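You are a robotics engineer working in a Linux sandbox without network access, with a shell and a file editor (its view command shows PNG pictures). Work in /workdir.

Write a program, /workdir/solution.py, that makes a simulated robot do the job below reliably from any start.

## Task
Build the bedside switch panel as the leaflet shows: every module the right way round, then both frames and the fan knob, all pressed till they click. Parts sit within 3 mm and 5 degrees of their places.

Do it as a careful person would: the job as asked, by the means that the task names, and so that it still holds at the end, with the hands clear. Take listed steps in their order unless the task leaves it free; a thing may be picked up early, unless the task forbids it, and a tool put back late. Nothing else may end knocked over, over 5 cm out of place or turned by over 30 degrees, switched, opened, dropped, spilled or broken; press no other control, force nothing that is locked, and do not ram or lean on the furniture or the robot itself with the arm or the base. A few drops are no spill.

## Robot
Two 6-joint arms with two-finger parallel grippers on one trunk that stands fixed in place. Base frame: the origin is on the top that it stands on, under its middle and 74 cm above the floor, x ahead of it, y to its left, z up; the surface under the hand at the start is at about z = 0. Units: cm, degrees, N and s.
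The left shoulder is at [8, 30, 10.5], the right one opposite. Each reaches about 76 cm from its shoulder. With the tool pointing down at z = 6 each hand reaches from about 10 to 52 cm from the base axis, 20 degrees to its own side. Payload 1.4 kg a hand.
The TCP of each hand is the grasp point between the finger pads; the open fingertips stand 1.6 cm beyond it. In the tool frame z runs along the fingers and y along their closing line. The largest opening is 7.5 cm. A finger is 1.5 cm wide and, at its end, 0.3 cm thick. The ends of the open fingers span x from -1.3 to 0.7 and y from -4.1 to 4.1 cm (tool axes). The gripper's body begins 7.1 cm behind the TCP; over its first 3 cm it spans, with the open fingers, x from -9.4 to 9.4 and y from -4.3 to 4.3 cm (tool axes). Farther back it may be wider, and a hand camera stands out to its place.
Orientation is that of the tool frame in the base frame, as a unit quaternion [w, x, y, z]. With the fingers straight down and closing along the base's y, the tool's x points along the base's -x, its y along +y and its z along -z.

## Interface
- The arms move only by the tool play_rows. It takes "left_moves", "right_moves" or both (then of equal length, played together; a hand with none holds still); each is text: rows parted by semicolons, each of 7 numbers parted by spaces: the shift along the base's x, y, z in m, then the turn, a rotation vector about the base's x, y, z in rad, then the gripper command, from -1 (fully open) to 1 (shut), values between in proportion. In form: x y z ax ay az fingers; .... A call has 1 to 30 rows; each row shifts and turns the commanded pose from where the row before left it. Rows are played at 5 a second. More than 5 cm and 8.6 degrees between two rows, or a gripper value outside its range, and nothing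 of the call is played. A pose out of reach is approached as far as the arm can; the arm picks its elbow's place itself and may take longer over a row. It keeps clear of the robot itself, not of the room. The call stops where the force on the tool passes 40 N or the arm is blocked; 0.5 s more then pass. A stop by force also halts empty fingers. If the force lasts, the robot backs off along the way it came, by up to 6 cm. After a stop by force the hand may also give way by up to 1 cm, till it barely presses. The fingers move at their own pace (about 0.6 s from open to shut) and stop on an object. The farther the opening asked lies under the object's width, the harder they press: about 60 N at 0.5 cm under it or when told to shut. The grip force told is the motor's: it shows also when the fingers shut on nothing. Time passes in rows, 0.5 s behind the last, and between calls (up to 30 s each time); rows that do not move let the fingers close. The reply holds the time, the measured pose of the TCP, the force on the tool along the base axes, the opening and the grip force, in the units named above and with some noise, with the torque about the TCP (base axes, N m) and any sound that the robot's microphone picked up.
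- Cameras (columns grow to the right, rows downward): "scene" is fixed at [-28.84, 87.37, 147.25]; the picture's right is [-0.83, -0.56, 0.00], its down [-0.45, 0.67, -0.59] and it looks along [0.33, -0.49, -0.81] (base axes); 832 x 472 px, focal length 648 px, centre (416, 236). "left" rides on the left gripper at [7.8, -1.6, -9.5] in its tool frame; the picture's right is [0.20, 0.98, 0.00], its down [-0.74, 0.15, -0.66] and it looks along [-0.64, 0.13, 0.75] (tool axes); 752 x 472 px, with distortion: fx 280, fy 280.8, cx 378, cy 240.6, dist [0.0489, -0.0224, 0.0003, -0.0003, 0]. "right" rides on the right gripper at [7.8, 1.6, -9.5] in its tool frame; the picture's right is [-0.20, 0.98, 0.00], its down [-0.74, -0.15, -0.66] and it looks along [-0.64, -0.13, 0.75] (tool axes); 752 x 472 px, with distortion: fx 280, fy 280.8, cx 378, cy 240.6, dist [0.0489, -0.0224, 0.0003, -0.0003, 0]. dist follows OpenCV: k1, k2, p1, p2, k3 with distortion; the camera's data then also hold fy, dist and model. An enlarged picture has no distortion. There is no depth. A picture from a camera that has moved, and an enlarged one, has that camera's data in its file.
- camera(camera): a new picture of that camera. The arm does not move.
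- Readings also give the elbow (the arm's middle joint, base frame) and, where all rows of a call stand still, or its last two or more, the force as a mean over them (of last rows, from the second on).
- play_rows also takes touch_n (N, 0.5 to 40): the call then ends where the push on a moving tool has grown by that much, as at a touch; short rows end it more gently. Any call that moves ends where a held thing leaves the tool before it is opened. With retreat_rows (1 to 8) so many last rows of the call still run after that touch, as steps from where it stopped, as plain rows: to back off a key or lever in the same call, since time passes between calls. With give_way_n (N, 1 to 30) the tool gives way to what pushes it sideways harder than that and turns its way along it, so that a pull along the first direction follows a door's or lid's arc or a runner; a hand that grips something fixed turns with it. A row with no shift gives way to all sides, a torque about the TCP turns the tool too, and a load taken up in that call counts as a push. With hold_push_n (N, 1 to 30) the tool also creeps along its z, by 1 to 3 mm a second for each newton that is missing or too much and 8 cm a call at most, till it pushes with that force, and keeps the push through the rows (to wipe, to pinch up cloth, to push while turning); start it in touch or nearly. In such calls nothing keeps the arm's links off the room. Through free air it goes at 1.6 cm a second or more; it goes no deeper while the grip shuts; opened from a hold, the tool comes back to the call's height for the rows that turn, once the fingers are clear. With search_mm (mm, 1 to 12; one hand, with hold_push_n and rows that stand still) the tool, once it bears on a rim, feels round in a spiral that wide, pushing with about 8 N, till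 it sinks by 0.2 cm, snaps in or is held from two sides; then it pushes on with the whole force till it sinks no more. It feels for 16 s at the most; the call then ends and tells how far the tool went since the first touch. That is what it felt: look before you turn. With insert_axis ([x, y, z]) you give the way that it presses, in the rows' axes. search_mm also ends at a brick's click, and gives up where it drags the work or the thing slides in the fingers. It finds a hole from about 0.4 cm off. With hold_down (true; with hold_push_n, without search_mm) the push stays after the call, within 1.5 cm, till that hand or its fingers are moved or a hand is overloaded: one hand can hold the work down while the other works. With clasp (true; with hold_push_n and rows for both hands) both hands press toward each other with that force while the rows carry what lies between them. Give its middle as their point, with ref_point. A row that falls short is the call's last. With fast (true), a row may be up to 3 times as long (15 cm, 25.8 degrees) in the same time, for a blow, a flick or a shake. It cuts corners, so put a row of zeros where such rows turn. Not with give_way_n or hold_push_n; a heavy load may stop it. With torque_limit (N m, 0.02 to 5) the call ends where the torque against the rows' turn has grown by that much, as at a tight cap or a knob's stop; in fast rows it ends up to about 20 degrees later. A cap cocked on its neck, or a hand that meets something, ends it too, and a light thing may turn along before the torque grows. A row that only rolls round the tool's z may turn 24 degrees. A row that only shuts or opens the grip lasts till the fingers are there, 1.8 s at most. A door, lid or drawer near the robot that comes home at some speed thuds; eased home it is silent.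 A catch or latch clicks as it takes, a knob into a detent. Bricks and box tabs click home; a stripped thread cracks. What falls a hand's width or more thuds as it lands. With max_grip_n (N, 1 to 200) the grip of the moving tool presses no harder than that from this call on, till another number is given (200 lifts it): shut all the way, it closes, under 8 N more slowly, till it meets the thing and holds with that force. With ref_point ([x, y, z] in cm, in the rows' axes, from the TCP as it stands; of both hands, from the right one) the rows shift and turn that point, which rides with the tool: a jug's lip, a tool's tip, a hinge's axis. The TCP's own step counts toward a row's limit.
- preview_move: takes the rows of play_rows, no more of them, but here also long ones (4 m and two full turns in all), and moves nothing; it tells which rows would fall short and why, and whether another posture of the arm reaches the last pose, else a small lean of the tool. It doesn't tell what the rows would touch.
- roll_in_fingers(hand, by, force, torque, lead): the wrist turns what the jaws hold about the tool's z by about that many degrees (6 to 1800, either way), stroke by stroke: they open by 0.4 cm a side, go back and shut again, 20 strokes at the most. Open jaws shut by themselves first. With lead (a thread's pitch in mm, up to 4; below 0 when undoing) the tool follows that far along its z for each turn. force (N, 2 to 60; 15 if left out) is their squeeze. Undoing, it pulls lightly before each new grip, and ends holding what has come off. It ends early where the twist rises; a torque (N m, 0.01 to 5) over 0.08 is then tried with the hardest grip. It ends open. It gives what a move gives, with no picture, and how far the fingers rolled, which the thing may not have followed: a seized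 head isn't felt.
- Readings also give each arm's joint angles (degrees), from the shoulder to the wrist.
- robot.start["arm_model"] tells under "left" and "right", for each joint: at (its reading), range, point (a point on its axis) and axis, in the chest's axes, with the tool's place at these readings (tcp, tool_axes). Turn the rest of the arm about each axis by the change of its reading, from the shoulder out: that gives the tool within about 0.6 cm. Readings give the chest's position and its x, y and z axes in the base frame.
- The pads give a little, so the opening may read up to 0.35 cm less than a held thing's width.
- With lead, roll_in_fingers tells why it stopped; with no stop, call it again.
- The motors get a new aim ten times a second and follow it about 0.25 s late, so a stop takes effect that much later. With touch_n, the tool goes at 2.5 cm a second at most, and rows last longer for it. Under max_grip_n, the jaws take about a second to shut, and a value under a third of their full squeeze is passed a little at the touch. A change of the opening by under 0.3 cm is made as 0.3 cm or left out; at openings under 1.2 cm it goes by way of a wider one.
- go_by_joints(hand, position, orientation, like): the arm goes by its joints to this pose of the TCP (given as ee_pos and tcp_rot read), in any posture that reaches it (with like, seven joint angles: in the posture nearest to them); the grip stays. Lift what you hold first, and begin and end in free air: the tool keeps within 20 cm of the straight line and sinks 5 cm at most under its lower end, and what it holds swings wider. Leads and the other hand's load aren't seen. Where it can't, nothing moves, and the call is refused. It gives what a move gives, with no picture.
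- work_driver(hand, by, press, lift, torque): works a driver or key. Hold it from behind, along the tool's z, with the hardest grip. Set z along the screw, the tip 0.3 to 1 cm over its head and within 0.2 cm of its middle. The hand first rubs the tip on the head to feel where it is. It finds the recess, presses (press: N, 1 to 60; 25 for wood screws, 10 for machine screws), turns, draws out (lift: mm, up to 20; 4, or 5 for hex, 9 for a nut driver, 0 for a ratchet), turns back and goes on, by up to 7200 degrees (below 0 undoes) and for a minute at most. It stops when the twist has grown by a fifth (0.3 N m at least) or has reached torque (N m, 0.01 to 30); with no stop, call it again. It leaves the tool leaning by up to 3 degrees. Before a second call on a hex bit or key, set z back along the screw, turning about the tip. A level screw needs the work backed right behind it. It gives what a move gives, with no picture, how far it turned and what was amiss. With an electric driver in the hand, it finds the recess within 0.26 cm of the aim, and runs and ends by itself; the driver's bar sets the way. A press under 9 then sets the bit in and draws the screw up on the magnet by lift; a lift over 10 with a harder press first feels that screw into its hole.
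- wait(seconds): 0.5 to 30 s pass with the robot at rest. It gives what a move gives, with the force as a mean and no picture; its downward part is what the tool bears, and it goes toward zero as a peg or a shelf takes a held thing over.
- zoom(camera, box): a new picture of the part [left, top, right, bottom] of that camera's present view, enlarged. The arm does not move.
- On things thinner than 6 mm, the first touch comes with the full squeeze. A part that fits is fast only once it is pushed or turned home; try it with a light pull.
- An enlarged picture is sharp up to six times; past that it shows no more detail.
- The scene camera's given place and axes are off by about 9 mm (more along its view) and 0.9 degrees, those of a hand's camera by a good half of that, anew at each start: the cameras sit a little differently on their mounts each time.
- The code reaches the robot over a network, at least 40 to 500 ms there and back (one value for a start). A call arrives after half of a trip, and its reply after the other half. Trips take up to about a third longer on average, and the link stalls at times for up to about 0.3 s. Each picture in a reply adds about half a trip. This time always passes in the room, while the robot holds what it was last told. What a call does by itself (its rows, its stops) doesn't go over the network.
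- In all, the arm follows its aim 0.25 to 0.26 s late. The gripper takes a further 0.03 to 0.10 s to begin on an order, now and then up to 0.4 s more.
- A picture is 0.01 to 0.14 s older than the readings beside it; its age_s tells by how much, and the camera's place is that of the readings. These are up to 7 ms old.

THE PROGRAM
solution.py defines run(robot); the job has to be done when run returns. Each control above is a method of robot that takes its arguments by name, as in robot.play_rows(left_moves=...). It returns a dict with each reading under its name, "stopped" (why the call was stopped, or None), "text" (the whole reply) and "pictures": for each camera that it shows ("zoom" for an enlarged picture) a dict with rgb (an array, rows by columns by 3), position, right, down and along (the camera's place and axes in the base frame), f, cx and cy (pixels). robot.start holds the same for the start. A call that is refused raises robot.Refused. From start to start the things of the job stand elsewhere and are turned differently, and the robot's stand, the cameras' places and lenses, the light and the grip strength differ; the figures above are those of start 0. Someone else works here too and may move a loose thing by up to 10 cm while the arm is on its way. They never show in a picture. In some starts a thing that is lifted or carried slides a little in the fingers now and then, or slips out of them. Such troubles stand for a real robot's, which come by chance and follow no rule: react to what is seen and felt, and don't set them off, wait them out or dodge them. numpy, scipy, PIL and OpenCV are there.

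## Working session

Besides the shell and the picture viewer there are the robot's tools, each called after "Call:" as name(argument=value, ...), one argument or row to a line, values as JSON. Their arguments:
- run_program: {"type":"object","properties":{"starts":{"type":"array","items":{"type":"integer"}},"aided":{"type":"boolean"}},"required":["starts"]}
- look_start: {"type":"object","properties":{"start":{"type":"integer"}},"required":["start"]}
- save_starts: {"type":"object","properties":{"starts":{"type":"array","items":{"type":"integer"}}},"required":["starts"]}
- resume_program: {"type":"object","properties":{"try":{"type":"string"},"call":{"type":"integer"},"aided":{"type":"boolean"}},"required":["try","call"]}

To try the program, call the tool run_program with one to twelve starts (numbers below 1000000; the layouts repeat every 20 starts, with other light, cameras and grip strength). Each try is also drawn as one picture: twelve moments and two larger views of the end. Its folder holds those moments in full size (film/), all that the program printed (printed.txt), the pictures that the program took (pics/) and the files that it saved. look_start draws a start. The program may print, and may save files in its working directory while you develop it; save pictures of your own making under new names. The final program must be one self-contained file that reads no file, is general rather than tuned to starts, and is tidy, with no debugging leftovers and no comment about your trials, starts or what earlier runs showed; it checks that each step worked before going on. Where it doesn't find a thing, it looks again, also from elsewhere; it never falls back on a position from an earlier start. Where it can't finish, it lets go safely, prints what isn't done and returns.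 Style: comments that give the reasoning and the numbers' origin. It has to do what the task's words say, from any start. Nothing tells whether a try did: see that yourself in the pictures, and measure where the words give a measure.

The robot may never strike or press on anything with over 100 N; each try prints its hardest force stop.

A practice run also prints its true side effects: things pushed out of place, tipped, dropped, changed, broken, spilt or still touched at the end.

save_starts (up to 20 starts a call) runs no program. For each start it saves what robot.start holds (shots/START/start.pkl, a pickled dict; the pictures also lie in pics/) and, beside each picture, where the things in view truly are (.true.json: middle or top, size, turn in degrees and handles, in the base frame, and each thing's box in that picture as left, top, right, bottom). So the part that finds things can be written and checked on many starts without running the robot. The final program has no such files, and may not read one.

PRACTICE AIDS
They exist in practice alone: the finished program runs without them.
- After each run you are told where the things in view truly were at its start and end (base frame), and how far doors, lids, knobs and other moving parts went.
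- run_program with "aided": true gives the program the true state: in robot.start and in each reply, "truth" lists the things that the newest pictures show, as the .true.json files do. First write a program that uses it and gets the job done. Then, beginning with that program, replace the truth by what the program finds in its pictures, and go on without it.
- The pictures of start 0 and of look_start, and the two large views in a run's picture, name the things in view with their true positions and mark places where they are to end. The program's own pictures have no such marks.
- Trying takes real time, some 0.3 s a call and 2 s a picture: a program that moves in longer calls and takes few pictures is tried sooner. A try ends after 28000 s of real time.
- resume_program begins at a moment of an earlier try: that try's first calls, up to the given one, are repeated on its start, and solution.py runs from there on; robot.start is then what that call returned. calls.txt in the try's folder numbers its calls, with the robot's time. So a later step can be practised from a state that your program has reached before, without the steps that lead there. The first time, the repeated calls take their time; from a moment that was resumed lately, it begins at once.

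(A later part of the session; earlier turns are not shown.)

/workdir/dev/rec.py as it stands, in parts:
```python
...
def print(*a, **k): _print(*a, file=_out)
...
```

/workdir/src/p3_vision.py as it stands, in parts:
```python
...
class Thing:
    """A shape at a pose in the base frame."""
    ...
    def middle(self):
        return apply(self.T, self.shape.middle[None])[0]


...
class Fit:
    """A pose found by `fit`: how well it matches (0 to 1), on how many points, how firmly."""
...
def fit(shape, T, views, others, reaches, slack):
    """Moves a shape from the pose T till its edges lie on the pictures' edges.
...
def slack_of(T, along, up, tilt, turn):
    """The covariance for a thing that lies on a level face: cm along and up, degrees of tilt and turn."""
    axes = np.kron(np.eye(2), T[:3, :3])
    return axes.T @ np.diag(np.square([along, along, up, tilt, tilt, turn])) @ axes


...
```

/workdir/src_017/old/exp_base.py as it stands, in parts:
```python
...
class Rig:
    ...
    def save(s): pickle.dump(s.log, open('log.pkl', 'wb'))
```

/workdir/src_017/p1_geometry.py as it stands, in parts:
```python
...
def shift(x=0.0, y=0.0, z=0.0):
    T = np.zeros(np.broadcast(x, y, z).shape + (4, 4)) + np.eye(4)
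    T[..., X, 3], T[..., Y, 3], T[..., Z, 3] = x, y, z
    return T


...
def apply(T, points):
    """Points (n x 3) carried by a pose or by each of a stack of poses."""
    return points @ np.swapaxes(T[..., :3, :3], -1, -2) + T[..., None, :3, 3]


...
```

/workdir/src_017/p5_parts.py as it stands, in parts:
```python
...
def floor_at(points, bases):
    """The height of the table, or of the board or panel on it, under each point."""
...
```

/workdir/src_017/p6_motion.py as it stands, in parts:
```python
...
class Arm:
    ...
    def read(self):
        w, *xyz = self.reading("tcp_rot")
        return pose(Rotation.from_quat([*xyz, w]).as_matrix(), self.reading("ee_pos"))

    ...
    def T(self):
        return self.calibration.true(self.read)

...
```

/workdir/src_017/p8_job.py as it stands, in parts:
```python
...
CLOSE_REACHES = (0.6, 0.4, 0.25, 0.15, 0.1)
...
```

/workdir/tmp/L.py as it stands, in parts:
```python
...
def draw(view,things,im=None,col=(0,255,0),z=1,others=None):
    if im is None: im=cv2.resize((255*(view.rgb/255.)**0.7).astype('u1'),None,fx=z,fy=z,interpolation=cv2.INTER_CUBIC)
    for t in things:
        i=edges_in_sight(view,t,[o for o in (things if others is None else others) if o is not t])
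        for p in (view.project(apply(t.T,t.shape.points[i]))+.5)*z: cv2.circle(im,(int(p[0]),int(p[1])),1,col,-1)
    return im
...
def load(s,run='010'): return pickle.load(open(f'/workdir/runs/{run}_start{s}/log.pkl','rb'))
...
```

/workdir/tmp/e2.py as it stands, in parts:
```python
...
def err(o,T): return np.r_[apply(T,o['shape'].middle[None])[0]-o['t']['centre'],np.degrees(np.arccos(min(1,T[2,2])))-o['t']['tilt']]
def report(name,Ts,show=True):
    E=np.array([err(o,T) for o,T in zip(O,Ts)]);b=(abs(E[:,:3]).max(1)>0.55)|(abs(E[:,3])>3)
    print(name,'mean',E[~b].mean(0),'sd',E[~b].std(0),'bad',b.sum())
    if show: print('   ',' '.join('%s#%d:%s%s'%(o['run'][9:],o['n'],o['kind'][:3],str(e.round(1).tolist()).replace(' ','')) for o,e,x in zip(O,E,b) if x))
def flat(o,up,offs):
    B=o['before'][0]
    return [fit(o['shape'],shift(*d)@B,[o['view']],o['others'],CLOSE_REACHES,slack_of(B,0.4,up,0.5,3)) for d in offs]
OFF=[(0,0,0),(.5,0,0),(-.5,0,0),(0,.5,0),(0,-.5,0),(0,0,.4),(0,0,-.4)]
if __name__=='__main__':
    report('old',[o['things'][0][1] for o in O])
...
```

```bash
cd /workdir && export OMP_NUM_THREADS=1 && cat > tmp/e3.py <<'EOF'
exec(open('/workdir/tmp/e2.py').read().split("if __name__")[0])
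report('prior',[o['before'][0] for o in O])
report('old',[o['things'][0][1] for o in O])
for o in O:
    if min(o['t']['tilt'],abs(o['t']['tilt']-86))>2.5: print(o['run'][4:],o['n'],o['kind'],o['t']['tilt'],'prior',err(o,o['before'][0]),'old',err(o,o['things'][0][1]))
EOF
python3 tmp/e3.py
```

```text
220
prior mean [ 0.01 -0.04 -0.01  0.42] sd [0.15 0.18 0.13 0.47] bad 16
    1#130:pri[0.1,0.6,0.3,-7.2] 1#133:pri[-0.5,1.1,0.0,-14.7] 1#156:pri[0.1,0.5,0.3,-8.1] 1#203:pri[0.5,0.6,0.2,-7.8] 1#214:pri[1.1,0.2,-0.1,0.8] 1#237:lam[0.1,0.4,-0.1,-17.2] 1#248:lam[0.1,1.0,-0.1,0.8] 12#86:lam[0.3,0.6,-0.0,-11.0] 13#128:pri[0.1,0.6,0.0,-15.9] 15#217:lam[0.5,1.0,-0.3,-16.6] 15#501:lam[0.3,0.6,0.6,-83.9] 15#632:lam[-0.1,-0.1,0.6,-84.6] 15#695:lam[0.5,0.8,0.6,-84.1] 17#193:bla[0.6,-0.4,-0.7,2.0] 17#195:bla[-0.1,-0.1,0.0,-3.6] 17#207:bla[-0.0,0.6,-0.1,0.7]
old mean [-0.   -0.02  0.02  0.43] sd [0.13 0.16 0.15 0.4 ] bad 27
    1#128:pri[0.1,0.6,0.3,-7.2] 1#130:pri[-0.5,1.1,0.0,-14.7] 1#133:pri[-0.7,1.1,0.3,-25.4] 1#154:pri[0.1,0.5,0.3,-8.1] 1#156:pri[0.3,1.1,-0.1,-9.2] 1#178:pri[0.5,1.0,0.3,0.1] 1#200:pri[0.5,0.6,0.2,-7.8] 1#203:pri[0.3,0.4,0.0,-7.6] 1#235:lam[0.1,0.4,-0.1,-17.2] 1#237:lam[-0.2,-0.1,0.4,-21.2] 1#269:bla[-0.2,0.2,0.6,0.6] 1#346:cha[-0.1,-0.1,0.2,3.2] 12#84:lam[0.3,0.6,-0.0,-11.0] 12#86:lam[-0.1,0.2,0.4,-5.8] 12#155:pri[-0.0,0.9,-0.0,-0.7] 12#177:pri[-0.0,1.0,-0.1,-1.0] 12#200:pri[-0.1,1.0,-0.0,-0.5] 13#126:pri[0.1,0.6,0.0,-15.9] 13#128:pri[0.3,0.7,0.0,-15.9] 15#215:lam[0.5,1.0,-0.3,-16.6] 15#219:lam[0.0,0.2,0.6,1.0] 15#279:pri[-0.1,0.3,0.6,0.3] 15#501:lam[0.7,0.9,0.7,-83.6] 15#632:lam[0.7,0.8,0.9,-84.8] 15#695:lam[0.5,1.1,0.7,-83.7] 17#193:bla[-0.1,-0.1,0.0,-3.6] 17#195:bla[0.0,0.1,0.0,-3.6]
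start1 235 lamp 89 prior [-0.03 -0.13  0.08 -0.9 ] old [  0.1    0.42  -0.15 -17.21]
start1 237 lamp 89 prior [  0.1    0.42  -0.15 -17.21] old [ -0.22  -0.11   0.37 -21.16]
start17 150 lamp 65 prior [ 0.26  0.2   0.03 -1.08] old [-0.03  0.23 -0.05 -1.22]
start17 193 blank 64 prior [ 0.65 -0.38 -0.68  2.03] old [-0.06 -0.08  0.02 -3.6 ]
start17 195 blank 64 prior [-0.06 -0.08  0.02 -3.6 ] old [ 0.02  0.09  0.01 -3.59]
```

```bash
cd /workdir && export OMP_NUM_THREADS=1 && cat > tmp/e4.py <<'EOF'
exec(open('/workdir/tmp/e2.py').read().split("if __name__")[0])
ims=[]
for run,n in (('016_start1',178),('016_start12',155),('016_start15',219),('016_start1',269),('016_start13',126),('016_start17',193)):
    o=[o for o in O if o['run']==run and o['n']==n][0]
    B=o['before'][0]
    R=flat(o,0.25,OFF);f=max(R,key=lambda f:f.evidence)
    print(run,n,[(round(r.score,2),r.count,err(o,r.T)[:3].round(1).tolist()) for r in R],o['view'].T[:3,3])
    ims.append(draw(o['view'],[Thing(o['shape'],f.T)]))
im=np.vstack([np.hstack(ims[i:i+2]) for i in (0,2,4)])
Image.fromarray(im).save('tmp/a.png')
EOF
python3 tmp/e4.py
```

```text
220
016_start1 178 [(np.float64(0.56), 77, [0.3, 0.7, 0.4]), (np.float64(0.49), 76, [0.7, 0.1, 0.5]), (np.float64(0.5), 77, [-0.4, 0.0, 0.4]), (np.float64(0.57), 77, [0.3, 0.7, 0.4]), (np.float64(0.48), 76, [0.3, -0.6, 0.6]), (np.float64(0.6), 76, [0.4, 0.7, 0.4]), (np.float64(0.33), 63, [0.3, 0.5, -0.3])] [17.11  9.63  7.  ]
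016_start12 155 [(np.float64(0.9), 79, [-0.3, 0.2, 0.5]), (np.float64(0.62), 86, [0.5, 0.2, 0.5]), (np.float64(0.9), 79, [-0.3, 0.2, 0.5]), (np.float64(0.9), 79, [-0.3, 0.2, 0.5]), (np.float64(0.63), 86, [-0.3, 0.2, 0.2]), (np.float64(0.9), 79, [-0.3, 0.2, 0.5]), (np.float64(0.62), 79, [-0.3, 0.1, 0.2])] [23.34  1.21  7.27]
016_start15 219 [(np.float64(0.89), 89, [0.0, 0.2, 0.6]), (np.float64(0.89), 89, [0.0, 0.2, 0.6]), (np.float64(0.89), 89, [0.0, 0.2, 0.6]), (np.float64(0.89), 89, [0.0, 0.2, 0.6]), (np.float64(0.89), 89, [0.0, 0.2, 0.6]), (np.float64(0.89), 89, [0.0, 0.2, 0.6]), (np.float64(0.89), 89, [0.0, 0.2, 0.6])] [11.88 -6.65  8.43]
016_start1 269 [(np.float64(0.79), 78, [-0.2, 0.2, 0.7]), (np.float64(0.8), 78, [-0.2, 0.2, 0.7]), (np.float64(0.42), 78, [-0.3, 0.2, 0.4]), (np.float64(0.79), 78, [-0.2, 0.2, 0.7]), (np.float64(0.46), 78, [0.1, -0.8, 0.7]), (np.float64(0.78), 78, [-0.2, 0.2, 0.7]), (np.float64(0.38), 78, [-0.2, 0.3, 0.4])] [18.59 13.28  8.19]
016_start13 126 [(np.float64(0.51), 78, [0.0, 0.4, 0.2]), (np.float64(0.36), 78, [1.0, 0.7, -0.1]), (np.float64(0.46), 89, [-0.2, 0.4, 0.2]), (np.float64(0.87), 78, [0.0, 0.5, 0.6]), (np.float64(0.35), 78, [0.3, -0.5, -0.0]), (np.float64(0.87), 78, [-0.0, 0.5, 0.6]), (np.float64(0.49), 63, [-0.1, 0.4, -0.2])] [7.27 6.52 8.44]
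016_start17 193 [(np.float64(0.76), 68, [0.0, -0.3, 0.0]), (np.float64(0.41), 79, [1.7, -0.3, -0.2]), (np.float64(0.77), 68, [0.0, -0.3, 0.0]), (np.float64(0.51), 70, [0.7, -0.3, -0.1]), (np.float64(0.76), 68, [0.0, -0.3, 0.0]), (np.float64(0.77), 57, [0.0, -0.2, 0.0]), (np.float64(0.74), 68, [0.0, -0.3, 0.0])] [36.14 26.87  9.75]
```

View /workdir/tmp/a.png

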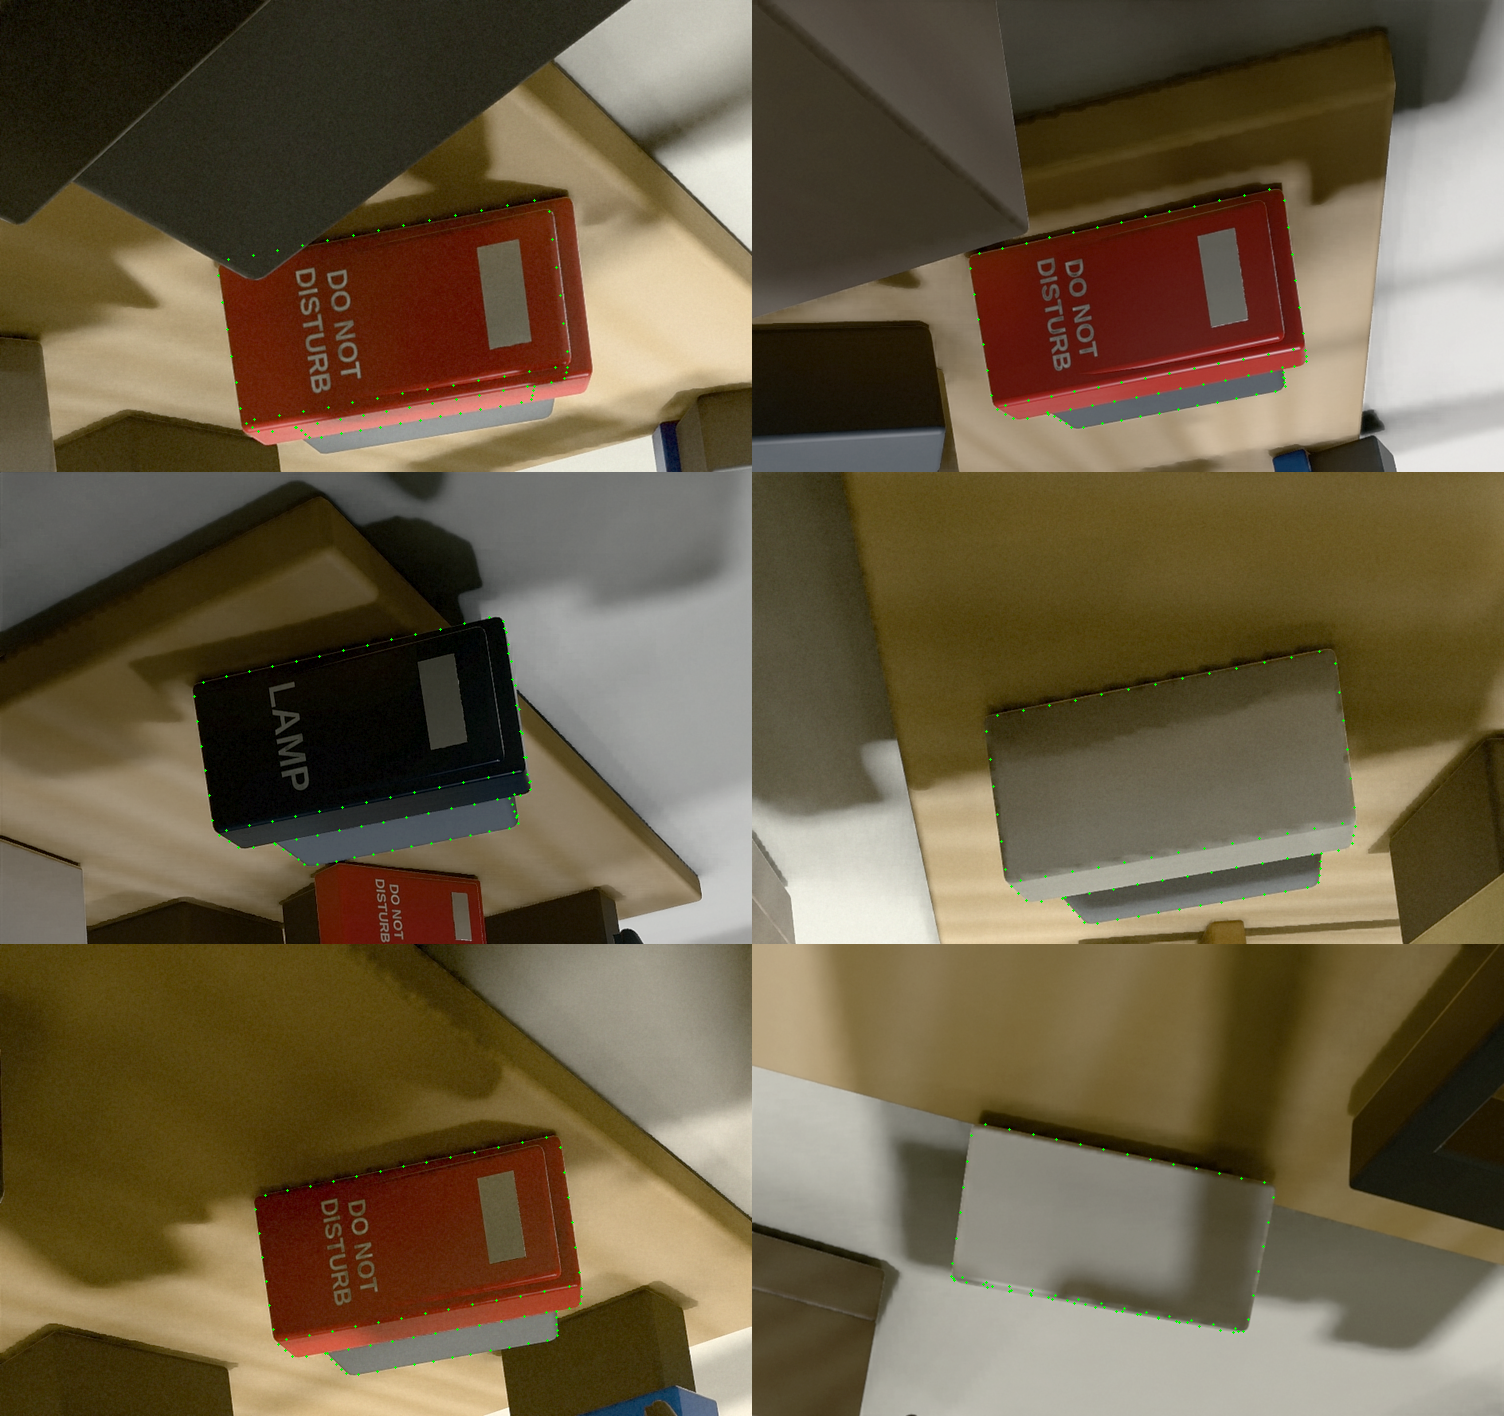

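```bash
cd /workdir && export OMP_NUM_THREADS=1 && cat > tmp/heard.py <<'EOF'
import pickle,glob,collections,sys,re
c=collections.Counter();ex={}
for f in glob.glob('runs/01[367]_*/log.pkl'):
    D=pickle.load(open(f,'rb'))
    for e in D['log']:
        h=e['reply'].get('heard')
        if h: c[str(h)]+=1; ex[str(h)]=(f,e['n'],e['name'],e['reply'].get('text'))
for k,v in c.most_common(): print(v,repr(k),ex[k][:3])
k=max(c,key=len);print([l for l in ex[k][3].split('\n') if 'heard' in l])
print(D['log'][-1]['reply'].keys())
EOF
python3 tmp/heard.py; python3 tmp/pr.py 016_start2 | head -40; cat tmp/calfit.py | head -40
```

```text
106 'snap' ('runs/013_start0/log.pkl', 721, 'play_rows')
6 'pop' ('runs/013_start0/log.pkl', 536, 'play_rows')
1 'thud' ('runs/016_start9/log.pkl', 390, 'play_rows')
2 #38 0 r 15 11/0 1/4 1/7 1/8 1/14 0/19! 0/0
2 #58 1 l 15 S7/-1 7/5 7/8 5/10 -1/14! -1/3
2 #79 2 l -5 S7/0 7/4 7/8 5/11 0/15! 0/5
2 #147 3 r 10 16/1 8/6 7/7 6/11 -1/13! 0/3
2 #167 4 r 10 15/1 7/5 7/4 5/10 -1/13! 0/2
2 #212 5 l 5 15/2 7/5 7/7 6/10 0/14! 0/4
2 #231 6 r 10 15/2 7/4 7/6 5/12 0/11! 0/3
2 #264 7 l -10 7/6 6/6 5/11 0/13! 0/3
2 #296 8 r 5 14/3 7/4 7/8 6/10 0/12! 0/0
2 #315 9 l 10 12/0 1/3 1/10 1/9 1/14 0/17! 0/0
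2 #336 10 r 15 2/-0 1/2 0/7 0/11 0/17 0/19 0/24 0/29 0/32 0/4 0/2 0/2 0/2 0/10 0/14 0/20 0/24 0/26 0/29 0/-0 6/-0 0/1
2 #481 10 r 15 0/1 0/-1 5/-0 3/-0 0/5 0/11 0/15 0/20 0/22 0/26 0/30 0/2 0/-0 0/2 0/0 0/9 0/13 0/18 0/22 0/24 0/29 0/35
2 #628 10 r 15 0/0 0/1 6/0 1/1 0/4 0/12 0/16 0/19 0/21 0/23 0/27 0/0 0/0 0/1 1/1 0/7 0/12 0/15 0/20 0/23 0/29 0/33
2 #768 10 r 15 0/-1 0/2 2/1 1/2 0/7 0/13 0/15 0/21 0/24 0/28 0/31 0/3 0/-1 0/2 1/3 0/9 0/14 0/19 0/22 0/27 0/30 0/1
2 #913 10 r 15 0/-1 0/1 2/2 1/2 1/7 0/13 0/16 0/20 0/22 0/27 0/31 0/4 0/-1 0/1 1/2 0/8 0/13 0/15 0/20 0/24 0/27 0/35
2 #1063 10 r 15 0/-0 0/2 3/1 1/3 0/6 0/13 0/16 0/21 0/24 0/29 0/31 0/1 0/0 0/2 1/2 0/10 0/15 0/19 0/23 0/27 0/31 0/1
2 #1209 10 r 15 0/2 1/-0 4/0 1/2 0/6 0/12 0/15 0/19 0/23 0/27 0/30 0/5 0/2 0/3 1/1 0/8 0/12 0/17 0/21 0/26 0/30 0/-0
2 #1320 10 r 15 0/-0 0/-0
2 #1363 10 l 15 0/1 10/5 12/-0 S11/10 14/-2 0/-0 10/2 10/3 10/3 10/11 10/16 10/-2 S10/9 15/-1 0/0 0/1 10/2 10/6 10/8 10/12 10/16 10/2
2 #1430 10 l 15 10/1 0/0 S11/0 11/2 11/4 10/7 10/13 10/14 10/2 S11/9 15/-1 S11/0 12/2 15/-0 S11/10 S12/-0 12/2 12/4 11/8 11/13 11/15 11/1
2 #1510 10 l 15 10/-0 11/1 10/-1 11/4 1/4 10/7 10/11 10/14 10/-1 S11/10 5/-1 16/-0 10/5 10/-1 S0/10 4/-1
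2 #1586 10 l 15 7/2 9/0 15/3 14/4 14/2 14/8 9/12 9/6 S8/11 10/2 11/3 10/3 10/5 9/7 9/0 S8/8
exec(open('/workdir/tmp/hold.py').read().split("if __name__")[0])
O=sum((pickle.load(open(f,'rb')) for f in ('tmp/ce1.pkl','tmp/ce2.pkl')),[])
R={**pickle.load(open('tmp/ss1.pkl','rb')),**pickle.load(open('tmp/ss2.pkl','rb'))}
MEAN=np.zeros(6)
def bend(self,q): return self.errors[:6]+(MEAN+np.r_[0,self.errors[6:9],0,0])*weight_torques(self.hand,q)
Calibration.bend=bend
class Ob: pass
def calib(run):
    r=R[run];C=cals(r['S']);marks=[Thing(sh,T.copy()) for sh,T in zip((PANEL,BOARD,BOARD),r['marks'])];ss=[]
    for s in r['ss']:
        o=Ob();o.view=Ob();o.view.told,o.view.hand=s['told'],s['h'];o.seen,o.weight,o.landmark=s['seen'],s['weight'],marks[s['mark']];ss.append(o)
    m=adjust(list(C.values()),ss)
    return C,m
def evaluate(verbose=False):
    E=[];ms=[];far=[];sag=[]
    for run in R:
        C,m=calib(run);ms+=list(m);sag+=[C[h].errors[6:9] for h in SIDE]
        for o in O:
            if o['run']==run:
                T=C[o['h']].camera(o['told'])@o['seen'];p=o['T'][:3,3]-[0,0,5.8]
                E.append(apply(T@inv(o['true']),p[None])[0]-p);far.append(np.hypot(*(p[:2]-arm_root(o['h'])[:2]))>46)
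    E=np.array(E);far=np.array(far)
    print('mean',MEAN,'spread',Calibration.SPREAD[6:12],'rms',np.sqrt((E**2).mean(0)).round(3),'far',np.sqrt((E[far]**2).mean(0)).round(3),'bias',E.mean(0).round(3),'misfit %.3f'%np.mean(np.square(ms)),np.mean(sag,0).round(3),flush=True)
if __name__=='__main__':
    np.set_printoptions(precision=3)
    evaluate()
    for m in ([0,.04,.02,.1,0,0],[0,.06,.04,.2,0,0],[0,.06,.06,.3,.2,.2],[0,.09,.06,.2,0,0]):
        MEAN[:]=m;evaluate()Traceback (most recent call last):
  File "/workdir/tmp/heard.py", line 9, in <module>
    k=max(c,key=len);print([l for l in ex[k][3].split('\n') if 'heard' in l])
                                       ^^^^^^^^^^^^^^
AttributeError: 'NoneType' object has no attribute 'split'
```

```bash
cd /workdir && cat tmp/e1.py; cat tmp/ps.py; cat dev/resume.py; cat tmp/slips.py
```

```text
exec(open('/workdir/tmp/E.py').read())
O=hand_set();print(len(O))
def tried(o,x,z,lean,slide,tip,shape=None):
    hold=shift(x,0,TIP+z)@spin(Y,lean)@shift(z=-TIP)@inv(o['tool'])@o['before'][0]
    axes=np.kron(np.eye(2),hold[:3,:3]);slack=axes.T@np.diag(np.square([slide,0.1,slide,0.4,tip,0.4]))@axes
    return fit(shape or o['shape'],o['tool']@hold,[o['view']],[],CLOSE_REACHES,slack)
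def report(name,Ts):
    E=np.array([rel_err(o,T) for o,T in zip(O,Ts)])
    bad=[(o['run'][9:],o['n'],o['kind'][:3],e.round(2).tolist()) for o,e in zip(O,E) if abs(e[:2]).max()>0.3 or abs(e[3])>3]
    g=(abs(E[:,:2]).max(1)<0.3)
    print(name,'mean',E[g].mean(0),'sd',E[g].std(0),'n>0.15',(abs(E[:,:2]).max(1)>0.15).sum(),bad)
if __name__=='__main__':
    report('old',[o['things'][0][1] for o in O])
    R=[[tried(o,0,0,0,0.25,0.6)]+[tried(o,x,z,0,0.3,1.5) for x,z in ((0.5,0),(-0.5,0),(0,0.5),(0,-0.5))]+[tried(o,0,0,l,0.4,4) for l in (0,-10,10)] for o in O]
    report('first',[r[0].T for r in R])
    for c,m1,m2 in ((0.3,2,4),(0.3,3,6),(0.4,3,6),(0.2,3,6)):
        pen=[0]+[m1]*4+[m2]*3
        report('ev %s'%((c,m1,m2),),[r[int(np.argmax([f.count*(f.score-c)-p for f,p in zip(r,pen)]))].T for r in R])
# planning-only simulation of the whole job on truth layouts
exec(open('/workdir/tmp/L.py').read());use('t10')
import json
KIND={'lamp switch':'lamp','fan regulator':'regulator','privacy switch':'privacy','charger module':'charger','service switch':'service','blank module':'blank','socket module':'socket','cover frame':'frame','fan knob':'knob'}
class FA:
    def __init__(s,h,c): s.hand,s.calibration,s.barred,s.part=h,c,[],None
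_cache={}
def world(s,seed=0):
    rng=np.random.default_rng(seed+s*100)
    cs=s if (s in STARTS and seed==0) else rng.choice(STARTS)
    f=f'/workdir/tmp/w{cs}.pkl'
    if not os.path.exists(f):
        V,cal,M=setup(cs);P=truth_things(V)
        pickle.dump(({h:(c.start,c.told_seat,c.finger_seat,c.errors) for h,c in cal.items()},[m.T for m in M],[(p.kind,p.T,p.truth['centre']) for p in P]),open(f,'wb'))
    C,M,P=pickle.load(open(f,'rb'))
    cal={}
    for h in SIDE:
        c=cal[h]=Calibration(h,*C[h][:2]);c.finger_seat=C[h][2];c.set_errors(C[h][3])
    T={}
    for cam in ('scene','left','right'):
        for t in json.load(open(f'/workdir/shots/{s}/pics/000_{cam}.true.json'))['things']: T[(t['name'],tuple(t['centre']))]=t
    fitted=pickle.load(open(f'/workdir/tmp/w{s}.pkl','rb'))[2] if os.path.exists(f'/workdir/tmp/w{s}.pkl') else []
    job=Job.__new__(Job);job.arms={h:FA(h,cal[h]) for h in SIDE};job.parts=[];job.boards={};job.fitted=[];job.refuted=[];job.open_seats=list(SEATS)
    for t in T.values():
        x,y,z=t['centre']
        if t['name']=='switch panel': job.panel=Thing(PANEL,shift(x,y,PANEL_TOP)@spin(Z,t['yaw']),'panel')
        elif t['name']=='parts board': job.boards['left' if y>0 else 'right']=Thing(BOARD,shift(x,y,BOARD_TOP)@spin(Z,t['yaw']),'board')
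        elif t['name'] in KIND:
            sh,G=guesses(t);g=G[rng.integers(len(G))]
            for k,TT,c in fitted:
                if k==t['name'] and np.linalg.norm(np.subtract(c,t['centre']))<.3: g=TT
            job.parts.append(Thing(sh,g,KIND[t['name']]))
    return job
def simulate(job,verbose=True):
    out=[];n=0;fail=0
    ln=lambda T:np.degrees(np.arctan2(-T[2,0],-T[2,2]))
    for kind,seat in SEATS:
        if not any(p.kind==kind for p in job.parts): out.append(kind[:3]+':none');continue
        txt=kind[:3]+':'
        for it in range(8):
            part,st=job.next_step(kind,seat)
            if st is None:
                part=[p for p in job.parts if p.kind==kind][0];txt+='FAIL'+str(part.middle.round(0))+'t%.0f'%np.degrees(np.arccos(min(1,part.T[2,2])));fail+=1;job.failed=getattr(job,'failed',[])+[(part,seat,list(job.parts),job.panel.shape)];break
            txt+=('[%s]'%part.kind[:3] if part.kind!=kind else '')+'%s(%d,%d)'%(st.arm.hand[0],round(ln(part.T@st.grasp)),round(ln(st.place@st.grasp)))+('' if st.width>4.4 or part.shape is not SINGLE else '*');part.T=st.place;n+=1
            if st.last: break
        else: txt+='LOOP';fail+=1
        job.parts.remove(part);job.fitted.append((part.shape,seat));job.panel.shape=panel_shape(job.fitted)
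        out.append(txt)
    return n,fail,out
if __name__=='__main__':
    seed=int(sys.argv[1])
    for s in map(int,sys.argv[2:]):
        job=world(s,seed);t0=time.time();k=len(job.parts)
        n,fail,out=simulate(job)
        print(s,k,n,'%.0fs'%(time.time()-t0),' '.join(out) if os.environ.get('V') else ' '.join(o for o in out if 'FAIL' in o or '[' in o or 'LOOP' in o or 'none' in o),flush=True)

def _run(R):
    name, n = open("/workdir/dev/resume.txt").read().split()
    D = pickle.load(open("/workdir/runs/%s/log.pkl" % name, "rb"))
    R.n = int(n); R.loud = True
    R.start = dict(R.start); now = dict(R.start); R.start["pictures"] = D["start"]["pictures"]
    job = Job(R); load_state(job, D["states"][int(n)])
    if "left_ee_pos" not in now: job.link.reading = [e for e in D["log"] if e["n"] == int(n)][0]["read"]
    job.first_survey = lambda: True
    job.build(); job.clear_hands(); print("open", [k for k, _ in job.open_seats])
exec(open('/workdir/tmp/hold.py').read().split("if __name__")[0])
for run in sys.argv[1:]:
    D=pickle.load(open(f'/workdir/runs/{run}/log.pkl','rb'));C=cals(D['states'][min(D['states'])]);prev={};holds=0
    for e in D['log']:
        r=e['reply']
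        if e['name']!='play_rows' or e['n']>700: continue
        h='left' if 'left_moves' in e['kw'] else 'right'
        if r[h+'_grip_force']<20 or r[h+'_grip_width']<1:
            if prev.get(h) and r[h+'_grip_force']>=20 or 'left the' in (r['stopped'] or ''): print(run,e['n'],'LOST',r['stopped'])
            prev[h]=None;continue
        T=C[h].true(read_pose(r,h));tip=(T@shift(z=2))[:3,3]
        tr=[t for t in r.get('truth',[]) if np.linalg.norm(t['centre']-tip)<2.5 and 'panel' not in t['name']]
        if not tr: continue
        t=min(tr,key=lambda t:np.linalg.norm(t['centre']-tip));loc=apply(inv(T),np.array([t['centre']]))[0];lean=np.degrees(np.arctan2(-T[2,0],-T[2,2]))
        cur=(loc,t['tilt'],lean,e['n'],t['name'],r[h+'_wrist_force'][2])
        p=prev.get(h)
        if p is None: holds+=1
        elif p[4]==cur[4] and abs(cur[5])<4 and abs(p[5])<4:
            d=loc-p[0];dt=abs(abs(cur[1]-p[1])-abs(cur[2]-p[2]))
            if np.linalg.norm(d)>0.55 or (dt>2.5 and abs(cur[2]-p[2])<8): print(run,p[3],e['n'],t['name'],'d',d,'tilt',p[1],cur[1],'lean %.0f %.0f'%(p[2],cur[2]))
        prev[h]=cur
    print(run,'holds',holds)
```

```bash
cd /workdir && export OMP_NUM_THREADS=1 && cat > tmp/e5.py <<'EOF'
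exec(open('/workdir/tmp/e2.py').read().split("if __name__")[0])
def again(o,stop=0.72,d=0.6):
    B=o['before'][0];v=o['view'];sh=o['shape']
    ray=apply(B,sh.middle[None])[0]-v.T[:3,3];ray/=np.linalg.norm(ray)
    a=np.cross(ray,v.T[:3,0]);a/=np.linalg.norm(a);b=np.cross(ray,a)
    lean=np.ptp(floor_at(apply(B,sh.points),o['bases']))>0
    found=Fit(B);n=0
    for i,j in itertools.product((0,1,-1),repeat=2):
        if found.score<stop:
            n+=1
            t=fit(sh,shift(*(d*(i*a+j*b)))@B,[v],o['others'],CLOSE_REACHES,slack_of(B,0.4,0.35,2.5 if lean else 0.5,3))
            found=max(found,t,key=lambda f:f.evidence)
    found.n=n
    return found
good=[abs(err(o,o['before'][0])[3])<3 for o in O];O=[o for o,g in zip(O,good) if g]
for WIDE in (0,0.1):
    R=[again(o) for o in O];report('wide %s'%WIDE,[r.T for r in R]);print(np.percentile([r.score for r in R],[0,2,5,10,25,50]),np.mean([r.n for r in R]))
    print([(o['run'][9:],o['n'],o['kind'][:3],round(float(r.score),2)) for o,r in zip(O,R) if r.score<0.6])
EOF
python3 tmp/e5.py; python3 tmp/e1.py
```

```text
220
wide 0 mean [-0.   -0.02  0.03  0.48] sd [0.13 0.17 0.15 0.49] bad 16
    1#128:pri[0.1,0.6,0.3,-2.5] 1#154:pri[0.3,0.7,0.3,-0.7] 1#178:pri[0.4,0.6,0.4,-0.7] 1#235:lam[-0.3,0.1,0.6,1.2] 1#248:lam[-0.0,0.1,-0.7,1.2] 1#269:bla[-0.2,0.2,0.7,0.5] 1#390:lam[-0.1,-0.4,-0.8,1.8] 12#84:lam[0.4,0.6,-0.0,-9.2] 12#155:pri[-0.0,1.0,-0.0,-0.7] 12#177:pri[-0.0,1.0,-0.1,-1.0] 12#200:pri[-0.1,1.0,0.0,-0.7] 13#126:pri[-0.0,0.5,0.6,0.8] 15#215:lam[-0.1,0.3,0.6,1.1] 15#219:lam[0.0,0.2,0.6,1.1] 15#279:pri[-0.1,0.2,0.6,0.2] 17#150:lam[-0.1,0.2,-0.2,3.8]
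[0.48 0.68 0.75 0.79 0.82 0.86] 1.4086538461538463
[('3', 156, 'lam', 0.48), ('3', 196, 'lam', 0.5)]
wide 0.1 mean [-0.01 -0.02  0.03  0.48] sd [0.13 0.16 0.15 0.5 ] bad 12
    1#128:pri[-0.2,0.4,0.6,-1.6] 1#154:pri[-0.3,0.1,0.7,1.0] 1#178:pri[-0.2,0.1,0.8,1.1] 1#200:pri[-0.1,0.1,0.8,0.5] 1#235:lam[-0.3,0.1,0.6,1.2] 1#269:bla[-0.2,0.2,0.7,0.5] 12#84:lam[0.0,0.3,0.1,-10.5] 13#126:pri[-0.0,0.5,0.6,0.8] 15#215:lam[-0.1,0.3,0.6,1.2] 15#219:lam[0.0,0.2,0.6,1.1] 15#279:pri[-0.1,0.2,0.6,0.2] 17#150:lam[-0.1,0.2,-0.3,3.8]
[0.48 0.7  0.73 0.75 0.78 0.83] 1.4375
[('3', 156, 'lam', 0.48), ('3', 196, 'lam', 0.5)]
152
old mean [-0.02 -0.02 -0.01  0.17] sd [0.07 0.06 0.11 3.53] n>0.15 34 [('3', 104, 'lam', [-0.0, -0.33, 0.23, -0.39]), ('7', 204, 'pri', [-10.08, 4.45, -0.0, 0.38]), ('7', 224, 'pri', [-9.42, 3.16, 0.29, -0.7]), ('7', 244, 'pri', [-9.4, 4.42, 0.41, -0.22]), ('7', 264, 'pri', [-9.45, 3.63, 0.19, -0.27]), ('7', 284, 'pri', [-9.45, 4.43, 0.29, -0.79]), ('7', 316, 'pri', [-9.58, 3.94, 0.18, -0.46]), ('7', 336, 'pri', [-9.08, 3.77, -0.1, 0.72]), ('7', 356, 'pri', [-8.96, 4.06, 0.02, 0.65]), ('7', 376, 'pri', [-9.2, 4.04, 0.05, -0.7]), ('7', 396, 'pri', [-8.72, 4.53, -0.07, 0.61]), ('7', 427, 'pri', [-8.78, 3.85, 0.33, -1.19]), ('7', 447, 'pri', [-9.12, 3.83, 0.11, -0.97]), ('7', 467, 'pri', [-9.03, 3.74, 0.29, -0.59]), ('7', 487, 'pri', [-9.12, 3.4, 0.06, 1.06]), ('7', 507, 'pri', [-9.14, 3.98, 0.17, -0.5]), ('7', 538, 'pri', [-9.15, 4.0, 0.04, -1.29]), ('7', 558, 'pri', [-9.3, 3.66, 0.12, 0.6]), ('7', 578, 'pri', [-8.94, 3.78, 0.26, 0.46]), ('7', 598, 'pri', [-9.28, 3.81, -0.06, -0.4]), ('7', 618, 'pri', [-9.32, 3.78, 0.0, -0.07]), ('7', 649, 'pri', [-9.38, 3.89, -0.16, -1.04]), ('7', 669, 'pri', [-9.24, 3.96, -0.08, -0.83]), ('7', 689, 'pri', [-8.88, 3.77, -0.02, 0.37]), ('13',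 135, 'pri', [0.11, -0.01, -0.48, -4.24]), ('15', 151, 'reg', [0.32, 4.37, 0.05, -1.44]), ('15', 540, 'lam', [-0.28, -0.09, 0.36, 27.72]), ('15', 568, 'lam', [-0.29, -0.02, 0.45, 27.57])]
first mean [-0.02 -0.01 -0.02 -0.38] sd [0.06 0.06 0.09 1.44] n>0.15 34 [('3', 104, 'lam', [-0.01, -0.33, 0.24, -0.42]), ('7', 204, 'pri', [-10.07, 4.45, -0.0, 0.36]), ('7', 224, 'pri', [-9.42, 3.16, 0.29, -0.72]), ('7', 244, 'pri', [-9.4, 4.42, 0.41, -0.23]), ('7', 264, 'pri', [-9.45, 3.63, 0.19, -0.27]), ('7', 284, 'pri', [-9.45, 4.43, 0.29, -0.8]), ('7', 316, 'pri', [-9.58, 3.94, 0.18, -0.52]), ('7', 336, 'pri', [-9.08, 3.77, -0.1, 0.63]), ('7', 356, 'pri', [-8.96, 4.06, 0.02, 0.63]), ('7', 376, 'pri', [-9.2, 4.04, 0.05, -0.7]), ('7', 396, 'pri', [-8.72, 4.53, -0.07, 0.59]), ('7', 427, 'pri', [-8.77, 3.85, 0.33, -1.19]), ('7', 447, 'pri', [-9.12, 3.83, 0.11, -0.95]), ('7', 467, 'pri', [-9.03, 3.74, 0.29, -0.6]), ('7', 487, 'pri', [-9.11, 3.4, 0.06, 0.98]), ('7', 507, 'pri', [-9.14, 3.98, 0.17, -0.5]), ('7', 538, 'pri', [-9.14, 4.0, 0.04, -1.27]), ('7', 558, 'pri', [-9.3, 3.66, 0.12, 0.57]), ('7', 578, 'pri', [-8.94, 3.78, 0.26, 0.43]), ('7', 598, 'pri', [-9.28, 3.81, -0.06, -0.41]), ('7', 618, 'pri', [-9.32, 3.78, 0.0, -0.08]), ('7', 649, 'pri', [-9.38, 3.89, -0.16, -1.02]), ('7', 669, 'pri', [-9.24, 3.96, -0.08, -0.85]), ('7', 689, 'pri', [-8.88, 3.77, -0.02, 0.33]), ('13', 135, 'pri', [-0.14, 0.06, -0.47, -15.31]), ('15', 151, 'reg', [0.32, 4.36, 0.03, -1.46])]
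ev (0.3, 2, 4) mean [-0.02 -0.02 -0.03 -0.05] sd [0.06 0.06 0.09 0.94] n>0.15 35 [('3', 104, 'lam', [-0.01, -0.33, 0.24, -0.42]), ('3', 273, 'pri', [-0.16, 0.08, -0.01, 3.78]), ('7', 204, 'pri', [-10.07, 4.45, -0.0, 0.36]), ('7', 224, 'pri', [-9.42, 3.16, 0.29, -0.72]), ('7', 244, 'pri', [-9.4, 4.42, 0.41, -0.23]), ('7', 264, 'pri', [-9.45, 3.63, 0.19, -0.27]), ('7', 284, 'pri', [-9.45, 4.43, 0.29, -0.8]), ('7', 316, 'pri', [-9.58, 3.94, 0.18, -0.52]), ('7', 336, 'pri', [-9.08, 3.77, -0.1, 0.63]), ('7', 356, 'pri', [-8.96, 4.06, 0.02, 0.63]), ('7', 376, 'pri', [-9.2, 4.04, 0.05, -0.7]), ('7', 396, 'pri', [-8.72, 4.53, -0.07, 0.59]), ('7', 427, 'pri', [-8.77, 3.85, 0.33, -1.19]), ('7', 447, 'pri', [-9.12, 3.83, 0.11, -0.95]), ('7', 467, 'pri', [-9.03, 3.74, 0.29, -0.6]), ('7', 487, 'pri', [-9.11, 3.4, 0.06, 0.98]), ('7', 507, 'pri', [-9.14, 3.98, 0.17, -0.5]), ('7', 538, 'pri', [-9.14, 4.0, 0.04, -1.27]), ('7', 558, 'pri', [-9.3, 3.66, 0.12, 0.57]), ('7', 578, 'pri', [-8.94, 3.78, 0.26, 0.43]), ('7', 598, 'pri', [-9.28, 3.81, -0.06, -0.41]), ('7', 618, 'pri', [-9.32, 3.78, 0.0, -0.08]), ('7', 649, 'pri', [-9.38, 3.89, -0.16, -1.02]), ('7', 669, 'pri', [-9.24, 3.96, -0.08, -0.85]), ('7', 689, 'pri', [-8.88, 3.77, -0.02, 0.33]), ('12', 323, 'lam', [-0.2, -0.23, -0.08, 5.52]), ('12', 335, 'lam', [-0.09, -0.22, -0.29, 3.21]), ('15', 151, 'reg', [0.32, 4.36, 0.03, -1.46]), ('15', 316, 'lam', [-0.37, 0.0, -0.08, 7.04])]
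ev (0.3, 3, 6) mean [-0.02 -0.02 -0.02 -0.09] sd [0.06 0.06 0.09 0.91] n>0.15 35 [('3', 104, 'lam', [-0.01, -0.33, 0.24, -0.42]), ('3', 273, 'pri', [-0.16, 0.08, -0.01, 3.78]), ('7', 204, 'pri', [-10.07, 4.45, -0.0, 0.36]), ('7', 224, 'pri', [-9.42, 3.16, 0.29, -0.72]), ('7', 244, 'pri', [-9.4, 4.42, 0.41, -0.23]), ('7', 264, 'pri', [-9.45, 3.63, 0.19, -0.27]), ('7', 284, 'pri', [-9.45, 4.43, 0.29, -0.8]), ('7', 316, 'pri', [-9.58, 3.94, 0.18, -0.52]), ('7', 336, 'pri', [-9.08, 3.77, -0.1, 0.63]), ('7', 356, 'pri', [-8.96, 4.06, 0.02, 0.63]), ('7', 376, 'pri', [-9.2, 4.04, 0.05, -0.7]), ('7', 396, 'pri', [-8.72, 4.53, -0.07, 0.59]), ('7', 427, 'pri', [-8.77, 3.85, 0.33, -1.19]), ('7', 447, 'pri', [-9.12, 3.83, 0.11, -0.95]), ('7', 467, 'pri', [-9.03, 3.74, 0.29, -0.6]), ('7', 487, 'pri', [-9.11, 3.4, 0.06, 0.98]), ('7', 507, 'pri', [-9.14, 3.98, 0.17, -0.5]), ('7', 538, 'pri', [-9.14, 4.0, 0.04, -1.27]), ('7', 558, 'pri', [-9.3, 3.66, 0.12, 0.57]), ('7', 578, 'pri', [-8.94, 3.78, 0.26, 0.43]), ('7', 598, 'pri', [-9.28, 3.81, -0.06, -0.41]), ('7', 618, 'pri', [-9.32, 3.78, 0.0, -0.08]), ('7', 649, 'pri', [-9.38, 3.89, -0.16, -1.02]), ('7', 669, 'pri', [-9.24, 3.96, -0.08, -0.85]), ('7', 689, 'pri', [-8.88, 3.77, -0.02, 0.33]), ('12', 323, 'lam', [-0.2, -0.23, -0.08, 5.52]), ('12', 335, 'lam', [-0.09, -0.22, -0.29, 3.21]), ('15', 151, 'reg', [0.32, 4.36, 0.03, -1.46]), ('15', 316, 'lam', [-0.37, 0.0, -0.08, 7.04])]
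ev (0.4, 3, 6) mean [-0.02 -0.02 -0.02 -0.09] sd [0.06 0.06 0.09 0.91] n>0.15 35 [('3', 104, 'lam', [-0.01, -0.33, 0.24, -0.42]), ('3', 273, 'pri', [-0.16, 0.08, -0.01, 3.78]), ('7', 204, 'pri', [-10.07, 4.45, -0.0, 0.36]), ('7', 224, 'pri', [-9.42, 3.16, 0.29, -0.72]), ('7', 244, 'pri', [-9.4, 4.42, 0.41, -0.23]), ('7', 264, 'pri', [-9.45, 3.63, 0.19, -0.27]), ('7', 284, 'pri', [-9.45, 4.43, 0.29, -0.8]), ('7', 316, 'pri', [-9.58, 3.94, 0.18, -0.52]), ('7', 336, 'pri', [-9.08, 3.77, -0.1, 0.63]), ('7', 356, 'pri', [-8.96, 4.06, 0.02, 0.63]), ('7', 376, 'pri', [-9.2, 4.04, 0.05, -0.7]), ('7', 396, 'pri', [-8.72, 4.53, -0.07, 0.59]), ('7', 427, 'pri', [-8.77, 3.85, 0.33, -1.19]), ('7', 447, 'pri', [-9.12, 3.83, 0.11, -0.95]), ('7', 467, 'pri', [-9.03, 3.74, 0.29, -0.6]), ('7', 487, 'pri', [-9.11, 3.4, 0.06, 0.98]), ('7', 507, 'pri', [-9.14, 3.98, 0.17, -0.5]), ('7', 538, 'pri', [-9.14, 4.0, 0.04, -1.27]), ('7', 558, 'pri', [-9.3, 3.66, 0.12, 0.57]), ('7', 578, 'pri', [-8.94, 3.78, 0.26, 0.43]), ('7', 598, 'pri', [-9.28, 3.81, -0.06, -0.41]), ('7', 618, 'pri', [-9.32, 3.78, 0.0, -0.08]), ('7', 649, 'pri', [-9.38, 3.89, -0.16, -1.02]), ('7', 669, 'pri', [-9.24, 3.96, -0.08, -0.85]), ('7', 689, 'pri', [-8.88, 3.77, -0.02, 0.33]), ('12', 323, 'lam', [-0.2, -0.23, -0.08, 5.52]), ('12', 335, 'lam', [-0.09, -0.22, -0.29, 3.21]), ('15', 151, 'reg', [0.32, 4.36, 0.03, -1.46]), ('15', 316, 'lam', [-0.37, 0.0, -0.08, 7.04])]
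ev (0.2, 3, 6) mean [-0.02 -0.01 -0.02 -0.1 ] sd [0.06 0.07 0.09 0.93] n>0.15 36 [('3', 104, 'lam', [-0.01, -0.33, 0.24, -0.42]), ('3', 273, 'pri', [-0.16, 0.08, -0.01, 3.78]), ('7', 204, 'pri', [-10.07, 4.45, -0.0, 0.36]), ('7', 224, 'pri', [-9.42, 3.16, 0.29, -0.72]), ('7', 244, 'pri', [-9.4, 4.42, 0.41, -0.23]), ('7', 264, 'pri', [-9.45, 3.63, 0.19, -0.27]), ('7', 284, 'pri', [-9.45, 4.43, 0.29, -0.8]), ('7', 316, 'pri', [-9.58, 3.94, 0.18, -0.52]), ('7', 336, 'pri', [-9.08, 3.77, -0.1, 0.63]), ('7', 356, 'pri', [-8.96, 4.06, 0.02, 0.63]), ('7', 376, 'pri', [-9.2, 4.04, 0.05, -0.7]), ('7', 396, 'pri', [-8.72, 4.53, -0.07, 0.59]), ('7', 427, 'pri', [-8.77, 3.85, 0.33, -1.19]), ('7', 447, 'pri', [-9.12, 3.83, 0.11, -0.95]), ('7', 467, 'pri', [-9.03, 3.74, 0.29, -0.6]), ('7', 487, 'pri', [-9.11, 3.4, 0.06, 0.98]), ('7', 507, 'pri', [-9.14, 3.98, 0.17, -0.5]), ('7', 538, 'pri', [-9.14, 4.0, 0.04, -1.27]), ('7', 558, 'pri', [-9.3, 3.66, 0.12, 0.57]), ('7', 578, 'pri', [-8.94, 3.78, 0.26, 0.43]), ('7', 598, 'pri', [-9.28, 3.81, -0.06, -0.41]), ('7', 618, 'pri', [-9.32, 3.78, 0.0, -0.08]), ('7', 649, 'pri', [-9.38, 3.89, -0.16, -1.02]), ('7', 669, 'pri', [-9.24, 3.96, -0.08, -0.85]), ('7', 689, 'pri', [-8.88, 3.77, -0.02, 0.33]), ('12', 323, 'lam', [-0.2, -0.23, -0.08, 5.52]), ('12', 335, 'lam', [-0.09, -0.22, -0.29, 3.21]), ('15', 151, 'reg', [0.32, 4.36, 0.03, -1.46]), ('15', 316, 'lam', [-0.37, 0.0, -0.08, 7.04])]
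```

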